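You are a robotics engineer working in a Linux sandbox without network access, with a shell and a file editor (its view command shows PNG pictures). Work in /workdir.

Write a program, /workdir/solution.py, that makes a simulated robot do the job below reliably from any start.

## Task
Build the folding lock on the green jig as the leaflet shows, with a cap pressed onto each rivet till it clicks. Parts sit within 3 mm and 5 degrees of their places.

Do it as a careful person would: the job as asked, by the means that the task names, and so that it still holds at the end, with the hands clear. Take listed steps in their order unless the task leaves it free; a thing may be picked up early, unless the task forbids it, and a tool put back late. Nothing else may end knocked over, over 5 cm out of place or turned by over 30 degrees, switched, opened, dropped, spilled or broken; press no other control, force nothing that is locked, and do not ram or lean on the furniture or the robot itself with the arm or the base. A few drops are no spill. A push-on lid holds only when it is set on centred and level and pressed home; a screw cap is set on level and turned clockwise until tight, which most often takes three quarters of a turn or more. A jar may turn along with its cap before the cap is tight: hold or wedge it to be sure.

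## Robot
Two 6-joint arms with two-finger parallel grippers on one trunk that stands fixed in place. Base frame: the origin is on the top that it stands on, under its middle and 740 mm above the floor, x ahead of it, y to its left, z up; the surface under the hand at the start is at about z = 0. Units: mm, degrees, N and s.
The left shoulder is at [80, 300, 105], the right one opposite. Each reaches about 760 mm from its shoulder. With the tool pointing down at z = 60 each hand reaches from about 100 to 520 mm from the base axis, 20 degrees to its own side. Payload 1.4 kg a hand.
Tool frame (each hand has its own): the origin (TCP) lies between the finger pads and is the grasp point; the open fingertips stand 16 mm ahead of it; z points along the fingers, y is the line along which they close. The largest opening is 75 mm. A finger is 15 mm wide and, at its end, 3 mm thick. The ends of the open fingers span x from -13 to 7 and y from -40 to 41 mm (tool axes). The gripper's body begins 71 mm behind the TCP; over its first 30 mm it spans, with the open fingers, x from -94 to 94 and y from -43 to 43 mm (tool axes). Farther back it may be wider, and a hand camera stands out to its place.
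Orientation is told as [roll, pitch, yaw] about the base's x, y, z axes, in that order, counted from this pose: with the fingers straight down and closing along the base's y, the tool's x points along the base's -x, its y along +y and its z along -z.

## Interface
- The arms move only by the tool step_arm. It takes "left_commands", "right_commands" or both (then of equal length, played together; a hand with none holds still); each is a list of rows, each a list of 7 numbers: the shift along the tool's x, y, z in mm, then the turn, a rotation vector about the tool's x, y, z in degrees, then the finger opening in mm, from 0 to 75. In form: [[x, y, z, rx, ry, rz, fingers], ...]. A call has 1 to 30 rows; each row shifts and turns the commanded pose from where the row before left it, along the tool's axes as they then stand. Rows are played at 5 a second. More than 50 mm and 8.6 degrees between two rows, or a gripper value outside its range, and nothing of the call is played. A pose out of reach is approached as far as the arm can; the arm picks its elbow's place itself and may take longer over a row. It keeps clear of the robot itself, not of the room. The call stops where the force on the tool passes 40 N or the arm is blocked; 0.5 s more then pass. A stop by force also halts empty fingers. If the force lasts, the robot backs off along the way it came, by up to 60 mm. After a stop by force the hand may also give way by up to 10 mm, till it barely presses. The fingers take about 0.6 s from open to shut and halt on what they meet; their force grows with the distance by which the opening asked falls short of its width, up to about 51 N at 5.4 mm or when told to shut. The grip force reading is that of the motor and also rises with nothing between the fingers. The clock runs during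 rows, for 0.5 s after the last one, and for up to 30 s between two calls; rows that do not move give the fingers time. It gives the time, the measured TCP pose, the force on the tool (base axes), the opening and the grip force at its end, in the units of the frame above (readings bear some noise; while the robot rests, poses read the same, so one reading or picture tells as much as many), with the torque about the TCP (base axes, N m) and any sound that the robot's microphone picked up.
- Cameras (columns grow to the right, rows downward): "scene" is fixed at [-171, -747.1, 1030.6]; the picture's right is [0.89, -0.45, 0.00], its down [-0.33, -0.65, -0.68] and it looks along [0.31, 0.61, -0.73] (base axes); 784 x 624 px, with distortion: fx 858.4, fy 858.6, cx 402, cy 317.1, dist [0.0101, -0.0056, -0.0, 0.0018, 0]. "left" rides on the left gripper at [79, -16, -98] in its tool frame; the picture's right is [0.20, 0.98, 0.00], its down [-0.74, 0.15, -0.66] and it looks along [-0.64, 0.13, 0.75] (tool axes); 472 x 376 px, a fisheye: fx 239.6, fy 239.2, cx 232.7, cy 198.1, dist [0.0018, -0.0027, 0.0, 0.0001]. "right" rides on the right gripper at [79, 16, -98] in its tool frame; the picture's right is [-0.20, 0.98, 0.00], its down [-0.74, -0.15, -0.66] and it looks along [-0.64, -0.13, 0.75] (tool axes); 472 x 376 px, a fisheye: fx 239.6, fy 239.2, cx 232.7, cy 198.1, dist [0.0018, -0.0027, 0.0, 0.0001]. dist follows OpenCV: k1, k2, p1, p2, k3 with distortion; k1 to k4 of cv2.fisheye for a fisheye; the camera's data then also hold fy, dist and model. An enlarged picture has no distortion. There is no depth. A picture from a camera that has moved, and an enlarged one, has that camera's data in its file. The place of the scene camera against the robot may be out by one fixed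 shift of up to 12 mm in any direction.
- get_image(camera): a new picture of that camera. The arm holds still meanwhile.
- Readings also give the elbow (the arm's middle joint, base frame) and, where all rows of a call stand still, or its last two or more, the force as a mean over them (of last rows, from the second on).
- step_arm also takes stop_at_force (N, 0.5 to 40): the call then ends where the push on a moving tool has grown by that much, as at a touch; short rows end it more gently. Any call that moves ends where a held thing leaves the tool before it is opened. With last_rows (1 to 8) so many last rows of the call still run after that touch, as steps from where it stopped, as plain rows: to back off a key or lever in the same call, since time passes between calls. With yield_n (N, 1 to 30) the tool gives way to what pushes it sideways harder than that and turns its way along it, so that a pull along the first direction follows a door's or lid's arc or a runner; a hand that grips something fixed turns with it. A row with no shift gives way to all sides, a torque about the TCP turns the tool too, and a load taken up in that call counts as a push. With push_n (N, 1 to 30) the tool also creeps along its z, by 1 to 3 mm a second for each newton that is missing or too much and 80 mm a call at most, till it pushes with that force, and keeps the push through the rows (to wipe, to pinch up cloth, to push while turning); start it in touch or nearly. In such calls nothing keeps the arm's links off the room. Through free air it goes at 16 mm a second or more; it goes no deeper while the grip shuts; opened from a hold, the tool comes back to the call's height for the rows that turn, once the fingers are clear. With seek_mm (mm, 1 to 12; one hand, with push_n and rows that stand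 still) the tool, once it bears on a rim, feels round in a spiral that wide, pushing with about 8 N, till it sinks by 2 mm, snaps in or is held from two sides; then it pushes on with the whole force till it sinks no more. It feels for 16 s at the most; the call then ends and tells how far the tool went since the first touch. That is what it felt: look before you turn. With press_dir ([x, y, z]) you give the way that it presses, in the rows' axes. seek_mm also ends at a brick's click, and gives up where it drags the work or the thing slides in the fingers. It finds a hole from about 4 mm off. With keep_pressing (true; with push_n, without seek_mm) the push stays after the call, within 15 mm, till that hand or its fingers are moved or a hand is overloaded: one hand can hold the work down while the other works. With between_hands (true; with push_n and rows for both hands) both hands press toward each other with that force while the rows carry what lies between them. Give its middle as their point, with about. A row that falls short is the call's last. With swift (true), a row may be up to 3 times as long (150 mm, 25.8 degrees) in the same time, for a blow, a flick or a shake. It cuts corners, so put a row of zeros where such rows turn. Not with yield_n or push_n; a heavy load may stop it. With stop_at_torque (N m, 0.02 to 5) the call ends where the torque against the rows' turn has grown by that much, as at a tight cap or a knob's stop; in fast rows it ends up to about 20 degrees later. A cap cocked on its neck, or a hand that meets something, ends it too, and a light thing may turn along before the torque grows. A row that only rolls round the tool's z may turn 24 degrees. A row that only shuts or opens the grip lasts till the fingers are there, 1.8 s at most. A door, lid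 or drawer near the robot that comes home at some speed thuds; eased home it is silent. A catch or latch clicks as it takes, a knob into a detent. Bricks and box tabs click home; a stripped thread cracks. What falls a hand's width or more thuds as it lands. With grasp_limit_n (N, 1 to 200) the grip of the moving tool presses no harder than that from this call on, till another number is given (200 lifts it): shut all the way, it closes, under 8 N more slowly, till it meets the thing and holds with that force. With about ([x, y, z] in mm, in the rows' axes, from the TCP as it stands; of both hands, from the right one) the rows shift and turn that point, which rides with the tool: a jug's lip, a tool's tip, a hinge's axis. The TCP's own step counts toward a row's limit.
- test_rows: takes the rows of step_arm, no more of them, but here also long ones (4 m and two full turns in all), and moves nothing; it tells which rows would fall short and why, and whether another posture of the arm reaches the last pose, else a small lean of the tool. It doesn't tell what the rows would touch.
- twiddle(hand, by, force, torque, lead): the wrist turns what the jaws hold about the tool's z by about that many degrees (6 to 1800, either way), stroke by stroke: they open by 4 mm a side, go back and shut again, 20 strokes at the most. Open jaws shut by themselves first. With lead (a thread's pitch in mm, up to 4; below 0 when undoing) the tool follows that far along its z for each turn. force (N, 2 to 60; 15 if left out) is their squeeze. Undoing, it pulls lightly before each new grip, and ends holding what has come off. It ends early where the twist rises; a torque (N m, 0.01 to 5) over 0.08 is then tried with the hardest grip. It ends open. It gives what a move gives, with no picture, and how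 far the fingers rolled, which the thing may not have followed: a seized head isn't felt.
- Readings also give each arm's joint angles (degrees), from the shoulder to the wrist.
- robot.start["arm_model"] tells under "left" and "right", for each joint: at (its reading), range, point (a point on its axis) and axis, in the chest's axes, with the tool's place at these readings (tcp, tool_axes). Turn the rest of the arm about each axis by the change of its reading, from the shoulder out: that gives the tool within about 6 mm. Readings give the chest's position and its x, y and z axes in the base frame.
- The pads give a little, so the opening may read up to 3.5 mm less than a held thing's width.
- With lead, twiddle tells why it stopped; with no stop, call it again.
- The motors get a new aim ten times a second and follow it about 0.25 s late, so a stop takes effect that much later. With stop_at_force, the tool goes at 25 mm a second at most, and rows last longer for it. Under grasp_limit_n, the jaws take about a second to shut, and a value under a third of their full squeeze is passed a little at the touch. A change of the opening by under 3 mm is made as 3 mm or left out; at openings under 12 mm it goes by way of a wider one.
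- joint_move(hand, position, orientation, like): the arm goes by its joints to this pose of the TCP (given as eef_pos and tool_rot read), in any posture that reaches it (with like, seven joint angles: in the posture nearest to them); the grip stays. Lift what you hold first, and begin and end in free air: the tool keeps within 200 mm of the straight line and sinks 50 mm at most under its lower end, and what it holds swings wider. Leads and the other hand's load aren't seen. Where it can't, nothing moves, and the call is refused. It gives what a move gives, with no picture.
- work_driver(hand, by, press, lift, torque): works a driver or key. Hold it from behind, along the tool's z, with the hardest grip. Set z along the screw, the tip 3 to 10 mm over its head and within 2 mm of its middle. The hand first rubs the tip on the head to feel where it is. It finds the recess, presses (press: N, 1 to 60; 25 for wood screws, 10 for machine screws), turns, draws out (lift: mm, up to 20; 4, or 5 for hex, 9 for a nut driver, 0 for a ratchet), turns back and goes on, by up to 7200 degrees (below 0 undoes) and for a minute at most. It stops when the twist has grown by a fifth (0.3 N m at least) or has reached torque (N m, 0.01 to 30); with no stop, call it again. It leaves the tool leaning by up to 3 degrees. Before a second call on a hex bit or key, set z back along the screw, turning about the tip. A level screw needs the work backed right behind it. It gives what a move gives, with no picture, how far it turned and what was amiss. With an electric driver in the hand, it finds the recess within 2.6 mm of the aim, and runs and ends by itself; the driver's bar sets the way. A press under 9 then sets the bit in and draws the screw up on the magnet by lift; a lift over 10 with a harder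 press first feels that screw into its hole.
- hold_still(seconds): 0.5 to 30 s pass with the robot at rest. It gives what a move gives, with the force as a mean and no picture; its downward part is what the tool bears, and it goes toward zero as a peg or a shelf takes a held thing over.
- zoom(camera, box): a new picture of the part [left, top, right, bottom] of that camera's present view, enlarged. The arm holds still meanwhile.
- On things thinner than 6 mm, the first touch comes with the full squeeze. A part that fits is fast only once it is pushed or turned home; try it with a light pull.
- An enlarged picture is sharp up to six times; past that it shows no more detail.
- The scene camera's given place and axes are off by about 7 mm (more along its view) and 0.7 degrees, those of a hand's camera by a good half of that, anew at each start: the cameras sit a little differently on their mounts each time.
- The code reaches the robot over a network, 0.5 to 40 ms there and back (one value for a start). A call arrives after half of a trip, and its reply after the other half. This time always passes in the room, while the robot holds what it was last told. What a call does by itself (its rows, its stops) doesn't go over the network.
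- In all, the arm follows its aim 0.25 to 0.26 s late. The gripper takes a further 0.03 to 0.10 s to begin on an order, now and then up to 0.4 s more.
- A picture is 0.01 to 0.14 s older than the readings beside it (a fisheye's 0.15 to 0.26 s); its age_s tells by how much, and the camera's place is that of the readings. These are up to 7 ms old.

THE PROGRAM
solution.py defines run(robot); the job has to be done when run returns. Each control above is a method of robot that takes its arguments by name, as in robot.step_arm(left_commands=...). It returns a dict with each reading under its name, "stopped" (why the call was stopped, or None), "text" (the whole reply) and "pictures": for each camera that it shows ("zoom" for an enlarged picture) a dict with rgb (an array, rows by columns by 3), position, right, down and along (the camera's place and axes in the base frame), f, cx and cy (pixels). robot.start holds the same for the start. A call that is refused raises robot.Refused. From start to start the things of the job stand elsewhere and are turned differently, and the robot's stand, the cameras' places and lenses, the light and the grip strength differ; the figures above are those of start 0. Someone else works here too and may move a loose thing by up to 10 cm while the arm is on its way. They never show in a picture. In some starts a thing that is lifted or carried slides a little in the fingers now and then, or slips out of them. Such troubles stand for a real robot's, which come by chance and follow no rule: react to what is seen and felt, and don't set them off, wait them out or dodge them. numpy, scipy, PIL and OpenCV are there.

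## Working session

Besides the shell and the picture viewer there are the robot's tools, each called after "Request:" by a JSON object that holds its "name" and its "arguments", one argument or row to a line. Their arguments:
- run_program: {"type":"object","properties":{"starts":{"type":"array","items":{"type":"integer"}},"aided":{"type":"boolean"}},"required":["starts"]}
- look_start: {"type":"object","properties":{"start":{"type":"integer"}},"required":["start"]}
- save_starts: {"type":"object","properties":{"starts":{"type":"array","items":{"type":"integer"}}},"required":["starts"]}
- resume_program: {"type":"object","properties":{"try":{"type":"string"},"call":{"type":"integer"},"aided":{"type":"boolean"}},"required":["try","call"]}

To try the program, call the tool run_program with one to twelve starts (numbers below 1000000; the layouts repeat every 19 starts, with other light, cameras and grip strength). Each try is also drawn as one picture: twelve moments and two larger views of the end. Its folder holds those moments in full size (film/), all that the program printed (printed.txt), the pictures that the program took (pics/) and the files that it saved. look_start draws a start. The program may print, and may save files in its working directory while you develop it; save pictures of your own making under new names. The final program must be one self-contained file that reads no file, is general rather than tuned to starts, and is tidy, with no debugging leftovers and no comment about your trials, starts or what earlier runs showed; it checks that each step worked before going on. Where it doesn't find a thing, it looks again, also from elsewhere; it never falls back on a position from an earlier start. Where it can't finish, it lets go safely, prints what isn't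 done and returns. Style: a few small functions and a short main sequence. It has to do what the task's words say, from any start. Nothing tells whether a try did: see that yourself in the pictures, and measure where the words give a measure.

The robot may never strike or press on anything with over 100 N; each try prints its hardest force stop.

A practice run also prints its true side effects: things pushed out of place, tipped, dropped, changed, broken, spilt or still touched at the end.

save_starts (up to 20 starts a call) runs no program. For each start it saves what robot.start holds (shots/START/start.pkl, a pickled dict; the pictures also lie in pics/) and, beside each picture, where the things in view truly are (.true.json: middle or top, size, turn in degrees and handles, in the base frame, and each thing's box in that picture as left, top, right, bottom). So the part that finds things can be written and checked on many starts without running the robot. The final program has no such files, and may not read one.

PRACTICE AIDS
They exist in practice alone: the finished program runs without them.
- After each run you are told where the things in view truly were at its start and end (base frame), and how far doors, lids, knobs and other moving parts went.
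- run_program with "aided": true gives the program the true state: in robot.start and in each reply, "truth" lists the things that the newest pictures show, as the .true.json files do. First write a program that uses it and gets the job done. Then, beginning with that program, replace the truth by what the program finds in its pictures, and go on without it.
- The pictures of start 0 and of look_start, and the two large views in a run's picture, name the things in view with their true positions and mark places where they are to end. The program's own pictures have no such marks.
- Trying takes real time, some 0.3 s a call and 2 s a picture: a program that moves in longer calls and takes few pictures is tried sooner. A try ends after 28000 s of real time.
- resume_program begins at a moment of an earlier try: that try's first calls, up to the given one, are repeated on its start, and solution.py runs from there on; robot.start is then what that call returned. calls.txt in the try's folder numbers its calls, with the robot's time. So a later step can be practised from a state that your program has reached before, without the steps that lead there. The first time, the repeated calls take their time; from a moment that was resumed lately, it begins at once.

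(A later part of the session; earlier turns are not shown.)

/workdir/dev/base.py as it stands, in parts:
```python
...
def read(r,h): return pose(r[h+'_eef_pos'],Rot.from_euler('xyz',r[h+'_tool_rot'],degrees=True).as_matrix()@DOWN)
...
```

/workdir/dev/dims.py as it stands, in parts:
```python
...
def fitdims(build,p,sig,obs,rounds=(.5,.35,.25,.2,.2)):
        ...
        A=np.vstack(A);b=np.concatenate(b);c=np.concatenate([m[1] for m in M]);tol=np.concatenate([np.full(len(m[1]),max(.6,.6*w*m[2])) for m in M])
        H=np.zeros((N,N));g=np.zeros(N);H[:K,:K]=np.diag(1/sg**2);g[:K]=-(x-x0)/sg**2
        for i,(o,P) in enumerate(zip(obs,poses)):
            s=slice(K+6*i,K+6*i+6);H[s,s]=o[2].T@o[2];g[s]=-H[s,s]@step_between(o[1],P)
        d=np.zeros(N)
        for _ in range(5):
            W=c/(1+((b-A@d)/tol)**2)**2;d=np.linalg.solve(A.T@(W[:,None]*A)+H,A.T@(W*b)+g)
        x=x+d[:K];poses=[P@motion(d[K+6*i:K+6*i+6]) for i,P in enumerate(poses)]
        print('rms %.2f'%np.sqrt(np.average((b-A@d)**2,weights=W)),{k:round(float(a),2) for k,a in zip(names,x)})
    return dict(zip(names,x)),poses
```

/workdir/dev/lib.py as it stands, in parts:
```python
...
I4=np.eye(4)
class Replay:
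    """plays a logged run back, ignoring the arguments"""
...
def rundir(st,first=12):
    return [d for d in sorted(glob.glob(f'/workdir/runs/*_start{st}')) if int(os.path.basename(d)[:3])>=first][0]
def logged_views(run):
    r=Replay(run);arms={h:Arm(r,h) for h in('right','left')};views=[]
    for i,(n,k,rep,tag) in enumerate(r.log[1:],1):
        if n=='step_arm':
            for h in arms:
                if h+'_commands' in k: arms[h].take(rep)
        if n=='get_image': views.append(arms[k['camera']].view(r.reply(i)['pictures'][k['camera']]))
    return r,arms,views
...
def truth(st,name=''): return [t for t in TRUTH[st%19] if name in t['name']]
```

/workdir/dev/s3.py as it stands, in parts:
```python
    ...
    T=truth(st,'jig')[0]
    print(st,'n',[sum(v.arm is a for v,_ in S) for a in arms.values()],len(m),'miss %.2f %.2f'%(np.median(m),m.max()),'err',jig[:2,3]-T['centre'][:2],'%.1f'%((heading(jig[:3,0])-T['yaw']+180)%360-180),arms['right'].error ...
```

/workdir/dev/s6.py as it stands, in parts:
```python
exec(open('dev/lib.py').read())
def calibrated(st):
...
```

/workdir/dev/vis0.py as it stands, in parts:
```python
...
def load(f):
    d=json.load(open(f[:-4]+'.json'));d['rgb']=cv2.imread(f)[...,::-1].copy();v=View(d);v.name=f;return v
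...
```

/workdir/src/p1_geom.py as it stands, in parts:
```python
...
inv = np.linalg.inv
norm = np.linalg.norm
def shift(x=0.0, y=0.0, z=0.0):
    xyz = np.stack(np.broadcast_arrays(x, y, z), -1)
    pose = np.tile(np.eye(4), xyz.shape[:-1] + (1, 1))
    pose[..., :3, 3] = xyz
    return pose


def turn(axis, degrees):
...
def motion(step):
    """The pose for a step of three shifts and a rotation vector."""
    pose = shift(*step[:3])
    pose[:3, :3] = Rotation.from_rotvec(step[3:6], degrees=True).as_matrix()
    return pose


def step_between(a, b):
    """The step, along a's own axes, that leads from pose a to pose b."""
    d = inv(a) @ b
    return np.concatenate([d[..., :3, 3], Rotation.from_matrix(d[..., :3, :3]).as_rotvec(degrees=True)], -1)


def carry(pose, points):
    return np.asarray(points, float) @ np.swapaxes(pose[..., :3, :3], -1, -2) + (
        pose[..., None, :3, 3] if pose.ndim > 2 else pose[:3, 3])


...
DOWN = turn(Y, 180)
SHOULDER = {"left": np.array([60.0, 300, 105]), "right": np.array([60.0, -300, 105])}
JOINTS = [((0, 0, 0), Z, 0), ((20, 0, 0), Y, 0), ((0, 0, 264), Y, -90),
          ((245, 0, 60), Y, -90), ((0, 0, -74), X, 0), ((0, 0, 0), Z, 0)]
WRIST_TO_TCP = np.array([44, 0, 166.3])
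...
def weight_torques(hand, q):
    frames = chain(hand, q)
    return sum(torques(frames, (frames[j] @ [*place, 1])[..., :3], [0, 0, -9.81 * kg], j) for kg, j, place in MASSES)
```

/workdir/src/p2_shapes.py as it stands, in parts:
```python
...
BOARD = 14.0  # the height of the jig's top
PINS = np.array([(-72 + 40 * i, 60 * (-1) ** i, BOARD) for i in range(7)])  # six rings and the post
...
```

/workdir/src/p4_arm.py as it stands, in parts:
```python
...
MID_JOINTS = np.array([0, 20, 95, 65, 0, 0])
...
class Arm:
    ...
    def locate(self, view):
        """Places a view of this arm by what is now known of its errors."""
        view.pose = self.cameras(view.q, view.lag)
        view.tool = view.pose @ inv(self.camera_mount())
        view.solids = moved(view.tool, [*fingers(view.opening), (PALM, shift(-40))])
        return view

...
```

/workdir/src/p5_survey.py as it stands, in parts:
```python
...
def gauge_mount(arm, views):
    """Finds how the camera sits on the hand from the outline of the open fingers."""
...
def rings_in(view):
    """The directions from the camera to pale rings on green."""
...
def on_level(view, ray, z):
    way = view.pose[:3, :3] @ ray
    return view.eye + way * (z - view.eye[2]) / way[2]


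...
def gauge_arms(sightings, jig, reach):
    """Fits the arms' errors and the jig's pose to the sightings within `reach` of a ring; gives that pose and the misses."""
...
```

Request:
{"name": "run_program", "arguments": {
  "starts": [20,21,22,23,25,26,32,36]
}}

```text
start 20: the program ran to its end; ended at 137 s after 71 calls; force stops 0; side effects: none; picture: runs/014_start20/film.png
truly, at the start (base frame, mm): green link jig middle [355.0, 65.0, 19.0], turned -90.0 degrees; steel rivet middle [289.0, -315.0, 22.0], turned -42.0 degrees; steel rivet middle [266.0, -254.0, 22.0], turned -114.0 degrees; steel rivet middle [301.0, -375.0, 7.0], turned -145.0 degrees; steel rivet middle [474.0, -226.0, 22.0], turned 119.0 degrees; steel rivet middle [302.0, -205.0, 22.0], turned 25.0 degrees; steel rivet middle [394.0, -345.0, 22.0], turned -57.0 degrees; black link middle [255.0, 385.0, 21.0], turned -90.0 degrees; black link middle [303.0, 385.0, 21.0], turned -90.0 degrees; black link middle [351.0, 385.0, 21.0], turned -90.0 degrees; black link middle [399.0, 385.0, 21.0], turned -90.0 degrees; black link middle [447.0, 385.0, 21.0], turned -90.0 degrees; black link middle [495.0, 385.0, 21.0], turned -90.0 degrees; orange lock head middle [493.0, -340.0, 24.0], turned -22.0 degrees; orange rivet cap middle [242.0, -343.0, 15.0], turned -80.0 degrees; orange rivet cap middle [194.0, -383.0, 9.0], turned 150.0 degrees
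truly, at the end (base frame, mm): green link jig middle [355.0, 65.0, 19.0], turned -90.0 degrees; steel rivet middle [289.0, -315.0, 22.0], turned -42.0 degrees; steel rivet middle [266.0, -254.0, 22.0], turned -114.0 degrees; steel rivet middle [301.0, -375.0, 7.0], turned -145.0 degrees; steel rivet middle [474.0, -226.0, 22.0], turned 119.0 degrees; steel rivet middle [302.0, -205.0, 22.0], turned 25.0 degrees; steel rivet middle [394.0, -345.0, 22.0], turned -57.0 degrees; black link middle [255.0, 385.0, 21.0], turned -90.0 degrees; black link middle [303.0, 385.0, 21.0], turned -90.0 degrees; black link middle [351.0, 385.0, 21.0], turned -90.0 degrees; black link middle [399.0, 385.0, 21.0], turned -90.0 degrees; black link middle [447.0, 385.0, 21.0], turned -90.0 degrees; black link middle [495.0, 385.0, 21.0], turned -90.0 degrees; orange lock head middle [493.0, -340.0, 24.0], turned -22.0 degrees; orange rivet cap middle [242.0, -343.0, 15.0], turned -80.0 degrees; orange rivet cap middle [194.0, -383.0, 9.0], turned 150.0 degrees
[325.72  45.56   0.  ] -92.9521826597752
[[ 3.17  1.8  -4.49 -1.04  5.77  1.45]
 [ 0.    0.21  0.02  0.62 -0.98  0.  ]
 [-0.02 -0.    0.   -0.01  0.03  0.01]
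 [-0.01  0.   -0.   -0.   -0.39 -0.  ]
 [-0.25 -0.02  0.07 -0.51 -0.86  0.  ]]
[[-2.58 -0.33 -0.64  2.89 -0.91  3.68]
 [-0.    0.02  0.29  0.24  0.24 -0.  ]
 [ 0.    0.    0.    0.   -0.    0.  ]
 [ 0.21 -0.   -0.   -0.    0.08 -0.14]
 [-0.58  0.01 -0.11 -0.32 -0.13 -0.13]]

start 21: the program ran to its end; ended at 135 s after 70 calls; force stops 0; side effects: none; picture: runs/014_start21/film.png
truly, at the start (base frame, mm): green link jig middle [305.0, 115.0, 19.0], turned -90.0 degrees; steel rivet middle [271.0, -179.0, 22.0], turned 121.0 degrees; steel rivet middle [291.0, -297.0, 22.0], turned -28.0 degrees; steel rivet middle [326.0, -325.0, 7.0], turned -174.0 degrees; steel rivet middle [253.0, -324.0, 7.0], turned 41.0 degrees; steel rivet middle [496.0, -122.0, 7.0], turned -73.0 degrees; steel rivet middle [378.0, -265.0, 22.0], turned -33.0 degrees; black link middle [205.0, 435.0, 21.0], turned -90.0 degrees; black link middle [253.0, 435.0, 21.0], turned -90.0 degrees; black link middle [301.0, 435.0, 21.0], turned -90.0 degrees; black link middle [349.0, 435.0, 21.0], turned -90.0 degrees; black link middle [397.0, 435.0, 21.0], turned -90.0 degrees; black link middle [445.0, 435.0, 21.0], turned -90.0 degrees; orange lock head middle [437.0, -205.0, 24.0], turned -90.0 degrees; orange rivet cap middle [293.0, -136.0, 15.0], turned 115.0 degrees; orange rivet cap middle [308.0, -190.0, 15.0], turned -54.0 degrees
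truly, at the end (base frame, mm): green link jig middle [305.0, 115.0, 19.0], turned -90.0 degrees; steel rivet middle [271.0, -179.0, 22.0], turned 121.0 degrees; steel rivet middle [291.0, -297.0, 22.0], turned -28.0 degrees; steel rivet middle [326.0, -325.0, 7.0], turned -174.0 degrees; steel rivet middle [253.0, -324.0, 7.0], turned 41.0 degrees; steel rivet middle [496.0, -122.0, 7.0], turned -73.0 degrees; steel rivet middle [378.0, -265.0, 22.0], turned -33.0 degrees; black link middle [205.0, 435.0, 21.0], turned -90.0 degrees; black link middle [253.0, 435.0, 21.0], turned -90.0 degrees; black link middle [301.0, 435.0, 21.0], turned -90.0 degrees; black link middle [349.0, 435.0, 21.0], turned -90.0 degrees; black link middle [397.0, 435.0, 21.0], turned -90.0 degrees; black link middle [445.0, 435.0, 21.0], turned -90.0 degrees; orange lock head middle [437.0, -205.0, 24.0], turned -90.0 degrees; orange rivet cap middle [293.0, -136.0, 15.0], turned 115.0 degrees; orange rivet cap middle [308.0, -190.0, 15.0], turned -54.0 degrees
[304.8  120.62   0.  ] -88.93474910381259
[[ 1.08 -0.3   0.35 -1.9  -1.72 -3.29]
 [-0.    0.06 -0.08  0.24  0.14  0.  ]
 [ 0.01 -0.    0.   -0.   -0.   -0.  ]
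 [ 0.03 -0.    0.    0.   -0.03 -0.07]
 [-0.42  0.04 -0.06  0.34  0.02  0.01]]
[[ 0.54 -0.38 -0.4   0.54  1.35 -1.01]
 [-0.    0.08  0.1   0.36  0.29 -0.  ]
 [ 0.    0.    0.   -0.   -0.01 -0.  ]
 [ 0.15 -0.   -0.   -0.    0.02 -0.08]
 [-0.17 -0.01 -0.1  -0.54 -0.09  0.06]]

start 22: the program ran to its end; ended at 139 s after 71 calls; force stops 0; side effects: none; picture: runs/014_start22/film.png
truly, at the start (base frame, mm): green link jig middle [305.0, 15.0, 19.0], turned -90.0 degrees; steel rivet middle [244.0, -221.0, 22.0], turned -70.0 degrees; steel rivet middle [459.0, -408.0, 13.0], turned 23.0 degrees; steel rivet middle [209.0, -320.0, 22.0], turned -18.0 degrees; steel rivet middle [302.0, -425.0, 7.0], turned 39.0 degrees; steel rivet middle [262.0, -410.0, 13.0], turned 25.0 degrees; black link middle [205.0, 335.0, 21.0], turned -90.0 degrees; black link middle [253.0, 335.0, 21.0], turned -90.0 degrees; black link middle [301.0, 335.0, 21.0], turned -90.0 degrees; black link middle [349.0, 335.0, 21.0], turned -90.0 degrees; black link middle [397.0, 335.0, 21.0], turned -90.0 degrees; black link middle [445.0, 335.0, 21.0], turned -90.0 degrees; orange lock head middle [465.0, -259.0, 24.0], turned -31.0 degrees; orange rivet cap middle [294.0, -264.0, 15.0], turned 170.0 degrees; orange rivet cap middle [253.0, -349.0, 15.0], turned 101.0 degrees; orange rivet cap middle [208.0, -363.0, 15.0], turned 142.0 degrees
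truly, at the end (base frame, mm): green link jig middle [305.0, 15.0, 19.0], turned -90.0 degrees; steel rivet middle [244.0, -221.0, 22.0], turned -70.0 degrees; steel rivet middle [189.0, -187.0, 7.0], turned -5.0 degrees; steel rivet middle [459.0, -408.0, 13.0], turned 23.0 degrees; steel rivet middle [209.0, -320.0, 22.0], turned -18.0 degrees; steel rivet middle [302.0, -425.0, 7.0], turned 39.0 degrees; steel rivet middle [262.0, -410.0, 13.0], turned 25.0 degrees; black link middle [205.0, 335.0, 21.0], turned -90.0 degrees; black link middle [253.0, 335.0, 21.0], turned -90.0 degrees; black link middle [301.0, 335.0, 21.0], turned -90.0 degrees; black link middle [349.0, 335.0, 21.0], turned -90.0 degrees; black link middle [397.0, 335.0, 21.0], turned -90.0 degrees; black link middle [445.0, 335.0, 21.0], turned -90.0 degrees; orange lock head middle [465.0, -259.0, 24.0], turned -31.0 degrees; orange rivet cap middle [294.0, -264.0, 15.0], turned 170.0 degrees; orange rivet cap middle [253.0, -349.0, 15.0], turned 101.0 degrees
[304.3   20.63   0.  ] -88.63385524264059
[[ 1.63 -0.3   0.   -1.78 -0.55  1.55]
 [-0.    0.06 -0.02  0.47  0.19  0.  ]
 [ 0.   -0.    0.    0.   -0.   -0.  ]
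 [ 0.1   0.    0.    0.    0.02 -0.03]
 [-0.44 -0.03 -0.03  0.32 -0.13  0.02]]
[[ 1.47 -0.17  0.82  1.13 -0.03 -0.16]
 [ 0.    0.04 -0.06  0.53  0.25 -0.  ]
 [ 0.   -0.    0.    0.   -0.    0.  ]
 [ 0.13 -0.    0.    0.    0.08  0.05]
 [-0.66  0.1  -0.11 -0.24  0.05 -0.21]]

start 23: the program ran to its end; ended at 138 s after 70 calls; force stops 0; side effects: none; picture: runs/014_start23/film.png
truly, at the start (base frame, mm): green link jig middle [305.0, 15.0, 19.0], turned -90.0 degrees; steel rivet middle [197.0, -273.0, 22.0], turned 14.0 degrees; steel rivet middle [273.0, -410.0, 13.0], turned 170.0 degrees; steel rivet middle [361.0, -271.0, 22.0], turned -16.0 degrees; steel rivet middle [484.0, -231.0, 13.0], turned 22.0 degrees; steel rivet middle [269.0, -354.0, 22.0], turned 73.0 degrees; black link middle [205.0, 335.0, 21.0], turned -90.0 degrees; black link middle [253.0, 335.0, 21.0], turned -90.0 degrees; black link middle [301.0, 335.0, 21.0], turned -90.0 degrees; black link middle [349.0, 335.0, 21.0], turned -90.0 degrees; black link middle [397.0, 335.0, 21.0], turned -90.0 degrees; black link middle [445.0, 335.0, 21.0], turned -90.0 degrees; orange lock head middle [472.0, -316.0, 25.0], turned -163.0 degrees; orange rivet cap middle [375.0, -375.0, 15.0], turned -3.0 degrees; orange rivet cap middle [267.0, -226.0, 15.0], turned 159.0 degrees; orange rivet cap middle [223.0, -222.0, 15.0], turned -83.0 degrees
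truly, at the end (base frame, mm): green link jig middle [305.0, 15.0, 19.0], turned -90.0 degrees; steel rivet middle [184.0, -409.0, 13.0], turned -36.0 degrees; steel rivet middle [197.0, -273.0, 22.0], turned 14.0 degrees; steel rivet middle [273.0, -410.0, 13.0], turned 170.0 degrees; steel rivet middle [361.0, -271.0, 22.0], turned -16.0 degrees; steel rivet middle [484.0, -231.0, 13.0], turned 22.0 degrees; steel rivet middle [269.0, -354.0, 22.0], turned 73.0 degrees; black link middle [205.0, 335.0, 21.0], turned -90.0 degrees; black link middle [253.0, 335.0, 21.0], turned -90.0 degrees; black link middle [301.0, 335.0, 21.0], turned -90.0 degrees; black link middle [349.0, 335.0, 21.0], turned -90.0 degrees; black link middle [397.0, 335.0, 21.0], turned -90.0 degrees; black link middle [445.0, 335.0, 21.0], turned -90.0 degrees; orange lock head middle [472.0, -316.0, 25.0], turned -163.0 degrees; orange rivet cap middle [375.0, -375.0, 15.0], turned -3.0 degrees; orange rivet cap middle [267.0, -226.0, 15.0], turned 159.0 degrees
[304.93  11.22   0.  ] -91.00330879709294
[[-0.82 -0.87  0.56  0.22 -1.04 -2.83]
 [-0.    0.05  0.12  0.16  0.07 -0.  ]
 [ 0.    0.    0.   -0.   -0.   -0.  ]
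 [ 0.06 -0.    0.   -0.    0.02 -0.09]
 [-0.79 -0.05 -0.05  0.5  -0.01  0.18]]
[[-0.98 -0.87 -0.1  -1.75  0.97  2.68]
 [-0.    0.12  0.1   0.31  0.38 -0.  ]
 [ 0.   -0.    0.   -0.   -0.01 -0.  ]
 [ 0.1   0.    0.   -0.   -0.02 -0.01]
 [-0.64  0.07 -0.15 -0.32 -0.   -0.21]]

start 25: the program ran to its end; ended at 133 s after 70 calls; force stops 0; side effects: none; picture: runs/014_start25/film.png
truly, at the start (base frame, mm): green link jig middle [355.0, 165.0, 19.0], turned -90.0 degrees; steel rivet middle [263.0, -281.0, 7.0], turned 141.0 degrees; steel rivet middle [427.0, -248.0, 22.0], turned 111.0 degrees; steel rivet middle [345.0, -240.0, 22.0], turned -71.0 degrees; steel rivet middle [399.0, -115.0, 22.0], turned 161.0 degrees; steel rivet middle [418.0, -41.0, 7.0], turned 158.0 degrees; steel rivet middle [308.0, -43.0, 7.0], turned -12.0 degrees; black link middle [255.0, 485.0, 21.0], turned -90.0 degrees; black link middle [303.0, 485.0, 21.0], turned -90.0 degrees; black link middle [351.0, 485.0, 21.0], turned -90.0 degrees; black link middle [399.0, 485.0, 21.0], turned -90.0 degrees; black link middle [447.0, 485.0, 21.0], turned -90.0 degrees; black link middle [495.0, 485.0, 21.0], turned -90.0 degrees; orange lock head middle [546.0, -203.0, 20.0], turned -50.0 degrees; orange rivet cap middle [231.0, -200.0, 15.0], turned -180.0 degrees; orange rivet cap middle [266.0, -121.0, 15.0], turned -144.0 degrees
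truly, at the end (base frame, mm): green link jig middle [355.0, 165.0, 19.0], turned -90.0 degrees; steel rivet middle [263.0, -281.0, 7.0], turned 141.0 degrees; steel rivet middle [427.0, -248.0, 22.0], turned 111.0 degrees; steel rivet middle [345.0, -240.0, 22.0], turned -71.0 degrees; steel rivet middle [399.0, -115.0, 22.0], turned 161.0 degrees; steel rivet middle [418.0, -41.0, 7.0], turned 158.0 degrees; steel rivet middle [308.0, -43.0, 7.0], turned -12.0 degrees; black link middle [255.0, 485.0, 21.0], turned -90.0 degrees; black link middle [303.0, 485.0, 21.0], turned -90.0 degrees; black link middle [351.0, 485.0, 21.0], turned -90.0 degrees; black link middle [399.0, 485.0, 21.0], turned -90.0 degrees; black link middle [447.0, 485.0, 21.0], turned -90.0 degrees; black link middle [495.0, 485.0, 21.0], turned -90.0 degrees; orange lock head middle [546.0, -203.0, 20.0], turned -50.0 degrees; orange rivet cap middle [231.0, -200.0, 15.0], turned -180.0 degrees; orange rivet cap middle [266.0, -121.0, 15.0], turned -144.0 degrees
[366.17 145.85   0.  ] -92.97672763322271
[[-3.26 -0.99  2.13  1.65 -1.62 -1.55]
 [-0.    0.03 -0.02  1.03  0.36  0.  ]
 [ 0.01  0.01 -0.    0.01 -0.01 -0.  ]
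 [ 0.16  0.    0.    0.    0.09 -0.05]
 [-0.5   0.15 -0.05 -0.06 -0.31 -0.27]]
[[-2.48 -0.6  -0.42 -4.34 -0.66  4.7 ]
 [-0.    0.04  0.05  0.15  0.08  0.  ]
 [ 0.01  0.    0.   -0.   -0.   -0.  ]
 [ 0.16 -0.   -0.    0.    0.05 -0.01]
 [-0.46  0.03 -0.12 -0.36 -0.1  -0.19]]

start 26: the program ran to its end; ended at 136 s after 70 calls; force stops 0; side effects: none; picture: runs/014_start26/film.png
truly, at the start (base frame, mm): green link jig middle [311.0, -111.0, 19.0], turned -177.0 degrees; steel rivet middle [391.0, -427.0, 22.0], turned -179.0 degrees; steel rivet middle [300.0, -456.0, 22.0], turned -115.0 degrees; steel rivet middle [324.0, -388.0, 22.0], turned 120.0 degrees; steel rivet middle [536.0, -355.0, 7.0], turned -51.0 degrees; steel rivet middle [425.0, -322.0, 22.0], turned 70.0 degrees; steel rivet middle [331.0, -310.0, 22.0], turned -146.0 degrees; black link middle [255.0, 285.0, 21.0], turned -90.0 degrees; black link middle [303.0, 285.0, 21.0], turned -90.0 degrees; black link middle [351.0, 285.0, 21.0], turned -90.0 degrees; black link middle [399.0, 285.0, 21.0], turned -90.0 degrees; black link middle [447.0, 285.0, 21.0], turned -90.0 degrees; black link middle [495.0, 285.0, 21.0], turned -90.0 degrees; orange lock head middle [476.0, -363.0, 24.0], turned -86.0 degrees; orange rivet cap middle [492.0, -250.0, 6.0], turned 10.0 degrees; orange rivet cap middle [326.0, -268.0, 6.0], turned 137.0 degrees
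truly, at the end (base frame, mm): green link jig middle [311.0, -111.0, 19.0], turned -177.0 degrees; steel rivet middle [391.0, -427.0, 22.0], turned -179.0 degrees; steel rivet middle [300.0, -456.0, 22.0], turned -115.0 degrees; steel rivet middle [324.0, -388.0, 22.0], turned 120.0 degrees; steel rivet middle [536.0, -355.0, 7.0], turned -51.0 degrees; steel rivet middle [425.0, -322.0, 22.0], turned 70.0 degrees; steel rivet middle [331.0, -310.0, 22.0], turned -146.0 degrees; black link middle [255.0, 285.0, 21.0], turned -90.0 degrees; black link middle [303.0, 285.0, 21.0], turned -90.0 degrees; black link middle [351.0, 285.0, 21.0], turned -90.0 degrees; black link middle [399.0, 285.0, 21.0], turned -90.0 degrees; black link middle [447.0, 285.0, 21.0], turned -90.0 degrees; black link middle [495.0, 285.0, 21.0], turned -90.0 degrees; orange lock head middle [476.0, -363.0, 24.0], turned -86.0 degrees; orange rivet cap middle [492.0, -250.0, 6.0], turned 10.0 degrees; orange rivet cap middle [326.0, -268.0, 6.0], turned 137.0 degrees
[ 303.05 -116.52    0.  ] -177.54264262862645
[[-0.61  0.1  -0.73  1.81 -0.6   2.07]
 [ 0.    0.01  0.21  0.52  0.17  0.  ]
 [ 0.    0.   -0.    0.   -0.01 -0.  ]
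 [ 0.17 -0.   -0.    0.   -0.01  0.  ]
 [-0.48  0.02 -0.15  0.44 -0.04 -0.09]]
[[-0.9   0.08 -0.76 -0.44  0.79  2.1 ]
 [ 0.    0.02  0.27  0.49  0.08 -0.  ]
 [ 0.   -0.   -0.01 -0.   -0.    0.  ]
 [ 0.06  0.   -0.   -0.    0.07  0.01]
 [-0.39  0.02 -0.08 -0.06 -0.21 -0.11]]

start 32: the program ran to its end; ended at 143 s after 71 calls; force stops 0; side effects: none; picture: runs/014_start32/film.png
truly, at the start (base frame, mm): green link jig middle [304.0, -11.0, 19.0], turned -174.0 degrees; steel rivet middle [340.0, -377.0, 7.0], turned 161.0 degrees; steel rivet middle [505.0, -328.0, 22.0], turned -177.0 degrees; steel rivet middle [291.0, -229.0, 22.0], turned -158.0 degrees; steel rivet middle [413.0, -307.0, 22.0], turned -129.0 degrees; steel rivet middle [347.0, -296.0, 22.0], turned -134.0 degrees; steel rivet middle [303.0, -268.0, 22.0], turned -27.0 degrees; black link middle [255.0, 385.0, 21.0], turned -90.0 degrees; black link middle [303.0, 385.0, 21.0], turned -90.0 degrees; black link middle [351.0, 385.0, 21.0], turned -90.0 degrees; black link middle [399.0, 385.0, 21.0], turned -90.0 degrees; black link middle [447.0, 385.0, 21.0], turned -90.0 degrees; black link middle [495.0, 385.0, 21.0], turned -90.0 degrees; orange lock head middle [490.0, -230.0, 24.0], turned -42.0 degrees; orange rivet cap middle [361.0, -195.0, 15.0], turned -90.0 degrees; orange rivet cap middle [257.0, -305.0, 15.0], turned 102.0 degrees
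truly, at the end (base frame, mm): green link jig middle [304.0, -11.0, 19.0], turned -174.0 degrees; steel rivet middle [505.0, -328.0, 22.0], turned -177.0 degrees; steel rivet middle [291.0, -229.0, 22.0], turned -158.0 degrees; steel rivet middle [413.0, -307.0, 22.0], turned -129.0 degrees; steel rivet middle [303.0, -268.0, 22.0], turned -27.0 degrees; black link middle [255.0, 385.0, 21.0], turned -90.0 degrees; black link middle [303.0, 385.0, 21.0], turned -90.0 degrees; black link middle [351.0, 385.0, 21.0], turned -90.0 degrees; black link middle [399.0, 385.0, 21.0], turned -90.0 degrees; black link middle [447.0, 385.0, 21.0], turned -90.0 degrees; black link middle [495.0, 385.0, 21.0], turned -90.0 degrees; orange lock head middle [490.0, -230.0, 24.0], turned -42.0 degrees; orange rivet cap middle [361.0, -195.0, 15.0], turned -90.0 degrees; orange rivet cap middle [257.0, -305.0, 15.0], turned 102.0 degrees; orange rivet cap middle [393.0, -378.0, 6.0], turned -119.0 degrees; orange rivet cap middle [393.0, -213.0, 15.0], turned -2.0 degrees
[293.16  -9.4    0.  ] -173.6694806002991
[[ 0.7  -0.34 -1.34  1.55 -0.96 -0.73]
 [-0.    0.07  0.34  0.44  0.1  -0.  ]
 [-0.   -0.    0.    0.01 -0.01 -0.  ]
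 [ 0.07  0.    0.   -0.    0.02 -0.05]
 [-0.65 -0.01 -0.07  0.43 -0.04  0.05]]
[[ 0.14 -0.11  1.65  2.05  0.78 -1.21]
 [ 0.    0.01 -0.15  0.95  0.2   0.  ]
 [ 0.    0.   -0.    0.   -0.01  0.  ]
 [ 0.16 -0.    0.   -0.   -0.04  0.07]
 [-0.46 -0.01  0.01 -0.29 -0.1   0.04]]

start 36: the program ran to its end; ended at 141 s after 70 calls; force stops 0; side effects: none; picture: runs/014_start36/film.png
truly, at the start (base frame, mm): green link jig middle [305.0, 65.0, 19.0], turned -90.0 degrees; steel rivet middle [265.0, -215.0, 22.0], turned -136.0 degrees; steel rivet middle [221.0, -293.0, 22.0], turned 44.0 degrees; steel rivet middle [147.0, -353.0, 7.0], turned 97.0 degrees; steel rivet middle [424.0, -173.0, 22.0], turned -116.0 degrees; steel rivet middle [219.0, -218.0, 22.0], turned -4.0 degrees; steel rivet middle [271.0, -300.0, 22.0], turned 93.0 degrees; black link middle [205.0, 385.0, 21.0], turned -90.0 degrees; black link middle [253.0, 385.0, 21.0], turned -90.0 degrees; black link middle [301.0, 385.0, 21.0], turned -90.0 degrees; black link middle [349.0, 385.0, 21.0], turned -90.0 degrees; black link middle [397.0, 385.0, 21.0], turned -90.0 degrees; black link middle [445.0, 385.0, 21.0], turned -90.0 degrees; orange lock head middle [433.0, -261.0, 24.0], turned -89.0 degrees; orange rivet cap middle [330.0, -151.0, 6.0], turned 172.0 degrees; orange rivet cap middle [234.0, -172.0, 15.0], turned 160.0 degrees
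truly, at the end (base frame, mm): green link jig middle [305.0, 65.0, 19.0], turned -90.0 degrees; steel rivet middle [265.0, -215.0, 22.0], turned -136.0 degrees; steel rivet middle [221.0, -293.0, 22.0], turned 44.0 degrees; steel rivet middle [147.0, -353.0, 7.0], turned 97.0 degrees; steel rivet middle [424.0, -173.0, 22.0], turned -116.0 degrees; steel rivet middle [219.0, -218.0, 22.0], turned -4.0 degrees; steel rivet middle [271.0, -300.0, 22.0], turned 93.0 degrees; black link middle [205.0, 385.0, 21.0], turned -90.0 degrees; black link middle [253.0, 385.0, 21.0], turned -90.0 degrees; black link middle [301.0, 385.0, 21.0], turned -90.0 degrees; black link middle [349.0, 385.0, 21.0], turned -90.0 degrees; black link middle [397.0, 385.0, 21.0], turned -90.0 degrees; black link middle [445.0, 385.0, 21.0], turned -90.0 degrees; orange lock head middle [433.0, -261.0, 24.0], turned -89.0 degrees; orange rivet cap middle [330.0, -151.0, 6.0], turned 172.0 degrees; orange rivet cap middle [234.0, -172.0, 15.0], turned 160.0 degrees
[303.23  66.6    0.  ] -89.35326644737746
[[ 0.81 -0.47 -0.58 -0.95 -0.28  4.35]
 [ 0.    0.1   0.12  0.3   0.15 -0.  ]
 [-0.   -0.    0.    0.   -0.01  0.  ]
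 [ 0.13 -0.   -0.   -0.    0.04 -0.01]
 [-0.58 -0.02 -0.15  0.27 -0.1  -0.08]]
[[ 0.56  0.23 -0.57  1.16  0.37  0.45]
 [ 0.    0.04  0.07  0.68  0.19 -0.  ]
 [ 0.    0.    0.    0.   -0.01  0.  ]
 [ 0.14 -0.    0.   -0.    0.01 -0.  ]
 [-0.58  0.05 -0.13 -0.14 -0.13 -0.13]]
```

```bash
cd /workdir && cat > dev/s8.py <<'E'
exec(open('dev/lib.py').read())
D={}
for st in [20,21,22,23,25,26,32,36]:
    r,arms,views=logged_views(rundir(st,14))
    nom={h:a.mount for h,a in arms.items()}
    for a in arms.values(): gauge_mount(a,[v for v in views if v.arm is a][:7])
    S=[(v,ray) for v in views for ray in rings_in(v.arm.locate(v))]
    T=truth(st,'jig')[0];J=shift(*T['centre'][:2])@turn(Z,T['yaw'])
    jig=J
    for reach in(35,15,7): jig,m=gauge_arms(S,jig,reach)
    print(st,[sum(v.arm is a for v,_ in S) for a in arms.values()],len(m),'miss %.2f %.2f'%(np.median(m),m.max()),step_between(J,jig)[[0,1,5]],[step_between(I4,nom[h]@inv(a.mount)) for h,a in arms.items()])
    for h,a in arms.items():
        rows=[]
        for v,ray in S:
            d=norm(carry(jig,PINS[:6])-on_level(v,ray,BOARD),axis=1)
            if v.arm is a and d.min()<5: rows.append((v.q,v.lag,ray,PINS[d.argmin()]+[0,0,2.2],views.index(v)))
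        D[st,h]=dict(rows=[np.array(c) for c in zip(*rows)],mount=a.mount,J=J)
pickle.dump(D,open('tmp/D.pkl','wb'))
E
python dev/s8.py
```

```text
20 [40, 57] 96 miss 0.09 0.30 [  3.62 -17.54  -0.07] [array([-7.02,  1.19,  2.55,  0.42,  0.6 ,  0.36]), array([ 0.46, -3.78,  1.41, -0.1 ,  0.73, -0.1 ])]
21 [53, 63] 113 miss 0.11 0.33 [-5.58 -0.17  1.06] [array([-3.36, -0.17, -3.58,  0.24,  0.22,  0.32]), array([-0.32,  3.37, -0.13, -0.4 ,  0.83, -0.36])]
22 [64, 61] 124 miss 0.08 0.34 [-5.53 -0.71  1.35] [array([-4.62,  1.56,  5.12,  0.28,  0.62, -0.02]), array([-0.45,  3.64, -2.89, -0.66,  0.49, -0.13])]
23 [59, 59] 115 miss 0.11 0.47 [ 3.85 -0.09 -1.  ] [array([ 6.46, -5.14, -7.1 ,  0.57,  1.13,  0.43]), array([ 5.56, -1.92, -6.95, -0.48,  0.28, -0.32])]
25 [42, 63] 103 miss 0.11 0.49 [19.11 11.14 -2.97] [array([-9.62, -3.04,  6.19,  1.05,  0.13, -0.01]), array([-4.16,  2.62,  3.43, -0.25,  0.63, -0.32])]
26 [58, 51] 107 miss 0.12 0.55 [ 8.27  5.03 -0.55] [array([ 3.51,  2.19, -5.38,  0.54,  0.53,  0.34]), array([-9.99, -0.93,  3.32, -0.17,  0.31, -0.26])]
32 [54, 57] 108 miss 0.09 0.32 [10.5  -2.81  0.34] [array([-0.8 , -1.32,  4.04,  0.44,  0.59,  0.96]), array([ 0.47, -3.56, -4.13, -0.6 ,  0.13, -0.22])]
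36 [58, 62] 118 miss 0.11 0.43 [-1.63 -1.77  0.65] [array([1.64, 4.86, 4.1 , 0.28, 0.19, 0.07]), array([-5.64, -3.3 ,  2.9 ,  0.07,  0.27,  0.01])]
```

```bash
cd /workdir && cat > dev/s9.py <<'E'
exec(open('dev/lib.py').read())
from scipy.sparse import lil_matrix
D=pickle.load(open('tmp/D.pkl','rb'));keys=list(D)
for st in(20,25,26):
    s=Replay(rundir(st,14)).start
    for h in('left','right'): print(st,h,np.array(s[h+'_joint angles']),Arm(Replay(rundir(st,14)),h).q,s['arm_model'][h]['joints'][0]['point'] if 'joints' in s['arm_model'][h] else list(s['arm_model'][h])[:5],s['chest position'])
# one linearised model per arm: which extra freedoms explain the misses with the jig at its true place?
def cams(h,q,lag,e,mount):
    zero,sag,gain,play=e[:24].reshape(4,6);qq=q+zero+sag*weight_torques(h,q)+gain*(q-MID_JOINTS)+play*lag
    F=shift(*SHOULDER[h])@motion(np.r_[e[30:35],0])
    for k,((o,ax,z),a) in enumerate(zip(JOINTS,qq.T)):
        o=np.array(o,float)
        if k==2:o[2]+=e[35]
        if k==3:o[0]+=e[36]
        if k==4:o[2]+=e[37]
        F=F@shift(*o)@turn(ax,a+z)
    return F@DOWN@shift(*WRIST_TO_TCP)@motion(e[24:30])@mount
def fit(key,pri,mean=0):
    d=D[key];q,lag,rays,pts,vi=d['rows']
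    def miss(p):
        c=carry(inv(cams(key[1],q,lag,mean+p*pri,d['mount']))@d['J'],pts[:,None])[:,0];return np.degrees(c/norm(c,axis=1,keepdims=True)-rays)
    r=least_squares(lambda p:np.r_[miss(p).ravel()/0.08,p],np.zeros(38))
    return mean+r.x*pri,np.sqrt((miss(r.x)**2).sum(1).mean()),2*r.cost+np.linalg.slogdet(r.jac.T@r.jac)[1]
base=np.r_[[2.]*6,0,.1,.2,.5,.5,0,[0.003]*6,.15,0,0,0,.1,.1,[.3]*3,[.5]*3,np.zeros(8)]
def V(**k):
    p=base.copy()
    for n,v in k.items(): p[{'mount':slice(24,27),'bxy':slice(30,32),'bz':slice(32,33),'btilt':slice(33,35),'len':slice(35,38),'gain':slice(12,18)}[n]]=v
    return p
for name,p in dict(base=V(),mount=V(mount=2),m_bxy=V(mount=2,bxy=5),m_bz=V(mount=2,bz=3),m_bt=V(mount=2,btilt=.5),m_len=V(mount=2,len=2),m_gain=V(mount=2,gain=.01),m_nogain=V(mount=2,gain=0)).items():
    R=[fit(k,p) for k in keys];E=np.array([r[0] for r in R])
    print(name,'rms %.3f evidence %.0f'%(np.mean([r[1] for r in R]),np.mean([r[2] for r in R])))
    if name in('mount','m_len'):
        for h in(0,1): print('  mean',E[h::2].mean(0));print('  sd  ',E[h::2].std(0))
E
python dev/s9.py
```

```text
20 left [ 0.4 25.7  0.  78.1 77.3 89.7  0.3] [-0.36 25.7  78.16 77.33 -0.31  0.36] ['at', 'range', 'point', 'axis', 'slides'] [0.0, 0.2, 104.9]
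20 right [ 0.3 26.5  0.  73.7 81.6 89.9  0.8] [ 0.35 26.4  73.81 81.59  0.12 -0.75] ['at', 'range', 'point', 'axis', 'slides'] [0.0, 0.2, 104.9]
25 left [ 0.4 25.8  0.  74.8 80.4 89.8  0.3] [-0.37 25.71 74.89 80.3  -0.21  0.37] ['at', 'range', 'point', 'axis', 'slides'] [-0.1, 0.0, 104.9]
25 right [ 0.3 26.3  0.  73.6 81.6 89.7  0.3] [ 0.36 26.26 73.63 81.6   0.31 -0.36] ['at', 'range', 'point', 'axis', 'slides'] [-0.1, 0.0, 104.9]
26 left [ 0.4 25.7  0.  76.  79.6 89.7  0.4] [-0.36 25.75 75.91 79.64 -0.31  0.36] ['at', 'range', 'point', 'axis', 'slides'] [0.2, 0.0, 105.0]
26 right [ 0.3 26.4  0.  73.5 81.8 89.9  0.5] [ 0.33 26.49 73.38 81.83  0.11 -0.43] ['at', 'range', 'point', 'axis', 'slides'] [0.2, 0.0, 105.0]
base rms 0.291 evidence 1007
mount rms 0.284 evidence 960
  mean [ 0.06  1.35 -1.35  0.55 -0.76  0.91  0.   -0.04  0.15  0.38 -0.15  0.   -0.01 -0.    0.    0.    0.    0.    0.1   0.    0.    0.    0.09 -0.04 -1.25 -0.07 -1.23  0.29  0.23 -0.05  0.
  0.    0.    0.    0.    0.    0.    0.  ]
  sd   [0.5  2.22 2.87 2.57 0.63 3.25 0.   0.11 0.25 0.67 0.3  0.   0.01 0.   0.   0.01 0.   0.   0.1  0.   0.   0.   0.16 0.18 0.89 0.53 2.16 0.19 0.3  0.19 0.   0.   0.   0.   0.   0.   0.
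 0.  ]
  mean [ 0.36  0.22 -0.35 -0.22  0.42  1.24  0.    0.02  0.15  0.51  0.01  0.    0.    0.   -0.    0.01  0.    0.    0.14  0.    0.    0.    0.09  0.04 -1.4   0.04 -2.03 -0.21  0.13 -0.08  0.
  0.    0.    0.    0.    0.    0.    0.  ]
  sd   [0.73 2.18 4.5  3.58 0.64 2.17 0.   0.1  0.42 0.62 0.65 0.   0.01 0.   0.   0.02 0.   0.   0.08 0.   0.   0.   0.09 0.18 0.74 0.17 4.35 0.23 0.16 0.14 0.   0.   0.   0.   0.   0.   0.
 0.  ]
m_bxy rms 0.117 evidence 261
m_bz rms 0.279 evidence 924
m_bt rms 0.210 evidence 646
m_len rms 0.269 evidence 862
  mean [ 0.08  0.9  -0.94  0.72 -0.76  0.9   0.   -0.02  0.11  0.61 -0.15  0.   -0.01 -0.   -0.    0.    0.    0.    0.11  0.    0.    0.    0.09 -0.03 -1.29 -0.03 -1.38  0.3   0.26 -0.05  0.
  0.    0.    0.    0.    0.38  1.56 -0.97]
  sd   [0.49 1.45 1.84 2.57 0.63 3.24 0.   0.06 0.2  0.67 0.24 0.   0.01 0.   0.   0.   0.   0.   0.1  0.   0.   0.   0.17 0.16 0.94 0.52 2.29 0.19 0.3  0.19 0.   0.   0.   0.   0.   1.2  4.22
 1.92]
  mean [ 0.38  0.41 -1.32 -0.05  0.42  1.22  0.    0.01  0.28  0.37  0.15  0.    0.    0.   -0.    0.    0.    0.    0.14  0.    0.    0.    0.1   0.04 -1.26  0.14 -1.5  -0.18  0.09 -0.08  0.
  0.    0.    0.    0.    0.29 -1.31 -0.96]
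  sd   [0.75 0.66 1.79 3.19 0.67 2.15 0.   0.05 0.22 0.21 0.52 0.   0.01 0.   0.   0.   0.   0.   0.07 0.   0.   0.   0.09 0.17 0.62 0.18 3.93 0.22 0.16 0.13 0.   0.   0.   0.   0.   0.87 7.67
 3.21]
m_gain rms 0.279 evidence 919
m_nogain rms 0.331 evidence 1281
```

```bash
cd /workdir && cat > dev/s10.py <<'E'
src=open('dev/s9.py').read()
exec(src[:src.index('for st in(20')]);exec(src[src.index('def cams'):src.index('for name,p')])
p=V(mount=2,bxy=20);R=[fit(k,p) for k in keys]
for k,r in zip(keys,R): print(k,'base',r[0][30:32],'zero',r[0][:6],'mount',r[0][24:30],'rms %.2f'%r[1])
E=np.array([r[0] for r in R]);print('mean',E.mean(0));print('sd',E.std(0))
for name,p in dict(base=V(bxy=20),mount=V(mount=2,bxy=20),bz=V(mount=2,bxy=20,bz=3),bt=V(mount=2,bxy=20,btilt=.3),len=V(mount=2,bxy=20,len=1.5),gain=V(mount=2,bxy=20,gain=.01),nogain=V(mount=2,bxy=20,gain=0)).items():
    R=[fit(k,p) for k in keys];print(name,'rms %.3f evidence %.0f'%(np.mean([r[1] for r in R]),np.mean([r[2] for r in R])))
E
python dev/s10.py
```

```text
(20, 'right') base [17.56  1.29] zero [ 0.07  0.71 -0.89  3.5   0.59  6.32] mount [-0.79 -0.17 -0.21  0.34 -0.13 -0.39] rms 0.11
(20, 'left') base [16.89  4.8 ] zero [ 0.37 -0.46 -0.08  2.52 -0.91  3.64] mount [-1.43 -0.08 -1.54 -0.34  0.13 -0.22] rms 0.11
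(21, 'right') base [-7.01 -0.2 ] zero [ 0.08 -0.48  0.92 -2.46 -1.7  -3.14] mount [-1.11  0.32 -1.62  0.41  0.19  0.18] rms 0.11
(21, 'left') base [ 3.97 -1.38] zero [-0.54 -0.48 -0.43  0.02  1.35 -1.01] mount [-0.81 -0.01 -1.94 -0.54  0.08  0.06] rms 0.13
(22, 'right') base [-6.73 -0.13] zero [ 0.39 -0.26 -0.04 -2.07 -0.54  1.45] mount [-1.25 -0.06 -0.58  0.35  0.17 -0.09] rms 0.10
(22, 'left') base [7.78 0.3 ] zero [-0.01 -0.12  0.42  0.77 -0.06  0.08] mount [-1.59  0.34 -1.41 -0.24  0.36 -0.02] rms 0.10
(23, 'right') base [ 5.72 -0.96] zero [ 0.33 -0.79  0.56 -0.14 -0.98 -2.91] mount [-1.97 -0.04 -1.16  0.56  0.44  0.18] rms 0.11
(23, 'left') base [-4.74  0.55] zero [-0.3  -0.43 -0.49 -2.26  0.97  2.86] mount [-1.79  0.2  -2.23 -0.29  0.38 -0.19] rms 0.14
(25, 'right') base [10.95 -3.63] zero [ 0.87  1.27 -0.18  1.74 -1.43 -1.46] mount [-1.92  0.19 -2.28  0.09  0.38  0.08] rms 0.13
(25, 'left') base [-18.87   3.81] zero [ 0.33 -0.41 -0.57 -4.83 -0.66  4.68] mount [-0.96  0.1  -1.58 -0.31  0.07 -0.3 ] rms 0.11
(26, 'right') base [10.38  3.81] zero [-0.07 -0.14  0.46  1.22 -0.65  2.02] mount [-1.53  0.01 -2.31  0.43  0.32 -0.13] rms 0.11
(26, 'left') base [4.73 1.21] zero [-0.43 -0.16  0.11 -1.19  0.87  2.09] mount [-1.59  0.23 -2.66  0.06  0.1  -0.14] rms 0.16
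(32, 'right') base [ 9.11 -0.34] zero [ 0.39 -0.17 -0.87  1.33 -0.93 -0.69] mount [-1.53 -0.04 -0.8   0.41  0.29  0.05] rms 0.08
(32, 'left') base [12.21  0.4 ] zero [-0.35  0.14  1.93  1.93  0.77 -1.14] mount [-1.22 -0.02 -0.5  -0.3   0.14  0.07] rms 0.13
(36, 'right') base [-1.54  1.71] zero [ 0.28 -0.31  0.46 -1.76 -0.29  4.09] mount [-1.57 -0.2  -2.95  0.3   0.21 -0.25] rms 0.13
(36, 'left') base [5.02 0.4 ] zero [-0.02  0.02 -0.29  0.66  0.37  0.55] mount [-1.52 -0.04 -2.33 -0.21  0.16 -0.03] rms 0.12
mean [ 0.09 -0.13  0.06 -0.06 -0.2   1.09  0.    0.04  0.13  0.48  0.24  0.    0.    0.   -0.    0.   -0.    0.    0.12  0.    0.    0.    0.02 -0.01 -1.41  0.05 -1.63  0.05  0.2  -0.07  4.09
  0.73  0.    0.    0.    0.    0.    0.  ]
sd [0.36 0.49 0.7  2.13 0.89 2.68 0.   0.03 0.13 0.3  0.24 0.   0.   0.   0.   0.   0.   0.   0.05 0.   0.   0.   0.05 0.06 0.35 0.16 0.79 0.35 0.14 0.16 9.41 2.04 0.   0.   0.   0.   0.
 0.  ]
base rms 0.123 evidence 276
mount rms 0.117 evidence 262
bz rms 0.114 evidence 256
bt rms 0.080 evidence 210
len rms 0.114 evidence 261
gain rms 0.114 evidence 265
nogain rms 0.129 evidence 273
```

```bash
cd /workdir && cat > dev/s10.py <<'E'
src=open('dev/s9.py').read()
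exec(src[:src.index('for st in(20')]);exec(src[src.index('def cams'):src.index('for name,p')])
p=V(mount=2,bxy=20,bz=3,btilt=1);R=[fit(k,p) for k in keys]
for k,r in zip(keys,R): print(k,'base',r[0][30:35],'zero',r[0][:6],'mount',r[0][24:30],'rms %.2f'%r[1])
E=np.array([r[0] for r in R]);print('mean',E.mean(0));print('sd',E.std(0))
K=dict(bxy=20,btilt=.6)
for name,p in dict(base=V(**K),mount=V(mount=2,**K),bz=V(mount=2,bz=3,**K),len=V(mount=2,bz=3,len=1.5,**K),gain=V(mount=2,bz=3,gain=.01,**K),nogain=V(mount=2,bz=3,gain=0,**K)).items():
    R=[fit(k,p) for k in keys];print(name,'rms %.3f evidence %.0f'%(np.mean([r[1] for r in R]),np.mean([r[2] for r in R])))
E
python dev/s10.py
```

```text
(20, 'right') base [17.04  2.45 -5.22 -0.18 -0.64] zero [ 0.    0.73 -0.56  4.23  0.59  6.28] mount [-1.41 -0.12 -0.95  0.38  0.03 -0.39] rms 0.09
(20, 'left') base [15.49  3.85 -3.11 -0.21 -1.14] zero [ 0.54  0.35  0.28  2.93 -0.9   3.62] mount [-1.76 -0.12 -0.97 -0.37  0.18 -0.22] rms 0.08
(21, 'right') base [-8.25  0.2  -0.91  0.1  -0.7 ] zero [ 0.   -0.05  0.69 -2.24 -1.67 -3.11] mount [-1.34  0.2  -0.72  0.37  0.25  0.18] rms 0.09
(21, 'left') base [ 1.8  -2.21 -2.81  0.06 -1.17] zero [-0.3   0.36 -0.05  0.38  1.29 -1.08] mount [-1.27  0.31 -0.95 -0.39  0.25  0.05] rms 0.07
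(22, 'right') base [-7.49  0.81 -3.48 -0.1  -0.83] zero [ 0.31  0.01 -0.21 -1.48 -0.53  1.42] mount [-1.74 -0.01 -0.48  0.38  0.3  -0.09] rms 0.07
(22, 'left') base [ 6.81 -0.51 -2.25  0.06 -0.65] zero [ 0.14 -0.07  0.52  1.11 -0.08  0.12] mount [-1.51  0.22 -0.83 -0.31  0.32 -0.02] rms 0.07
(23, 'right') base [ 4.48 -0.79 -3.25  0.26 -1.15] zero [ 0.25  0.11  0.18  0.47 -0.95 -2.91] mount [-2.01  0.03 -0.34  0.63  0.37  0.18] rms 0.06
(23, 'left') base [-6.39 -0.89 -2.61  0.16 -1.29] zero [-0.06  0.2   0.08 -1.91  0.89  2.93] mount [-1.77  0.13 -1.74 -0.39  0.33 -0.19] rms 0.05
(25, 'right') base [ 9.89 -1.56 -5.32  0.18 -1.31] zero [ 0.58  1.45 -0.06  2.42 -1.39 -1.51] mount [-1.59  0.47 -2.1   0.29  0.05  0.07] rms 0.07
(25, 'left') base [-19.88   2.83  -2.48   0.35  -0.73] zero [ 0.38  0.03 -1.02 -4.39 -0.65  4.67] mount [-1.42  0.16 -1.39 -0.28  0.24 -0.3 ] rms 0.08
(26, 'right') base [ 8.88  3.98 -4.55  0.09 -0.8 ] zero [-0.21  0.24 -0.01  1.98 -0.6   2.11] mount [-1.65 -0.18 -1.68  0.35  0.32 -0.12] rms 0.06
(26, 'left') base [ 1.96  0.79 -3.89  0.1  -1.55] zero [-0.22  0.67 -0.59  0.14  0.62  2.22] mount [-2.09 -0.09 -1.18 -0.29  0.2  -0.13] rms 0.08
(32, 'right') base [ 8.15  0.03 -3.59  0.   -0.56] zero [ 0.29  0.1  -1.32  1.98 -0.91 -0.65] mount [-1.59  0.07 -1.12  0.44  0.3   0.04] rms 0.06
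(32, 'left') base [11.67 -1.31 -4.07  0.44 -0.46] zero [-0.19 -0.32  1.98  2.73  0.71 -1.15] mount [-1.53  0.05 -1.5  -0.32  0.22  0.07] rms 0.10
(36, 'right') base [-2.83  2.45 -3.28 -0.08 -1.19] zero [ 0.24  0.52  0.46 -1.17 -0.27  4.05] mount [-1.9   0.06 -2.88  0.42  0.26 -0.26] rms 0.09
(36, 'left') base [ 3.71 -0.03 -5.14 -0.07 -0.92] zero [ 0.07  0.33 -1.    1.59  0.35  0.58] mount [-1.73  0.07 -1.34 -0.2   0.2  -0.04] rms 0.06
mean [ 0.11  0.29 -0.04  0.55 -0.22  1.1   0.    0.04  0.04  0.37  0.4   0.    0.    0.   -0.    0.   -0.    0.    0.11  0.    0.    0.    0.01  0.02 -1.64  0.08 -1.26  0.04  0.24 -0.07  2.81
  0.63 -3.5   0.07 -0.94  0.    0.    0.  ]
sd [0.26 0.4  0.77 2.21 0.85 2.68 0.   0.02 0.13 0.23 0.15 0.   0.   0.   0.   0.   0.   0.   0.04 0.   0.   0.   0.04 0.06 0.22 0.17 0.61 0.37 0.09 0.16 9.48 1.88 1.16 0.18 0.31 0.   0.
 0.  ]
base rms 0.084 evidence 217
mount rms 0.078 evidence 205
bz rms 0.074 evidence 200
len rms 0.073 evidence 202
gain rms 0.073 evidence 207
nogain rms 0.082 evidence 202
```

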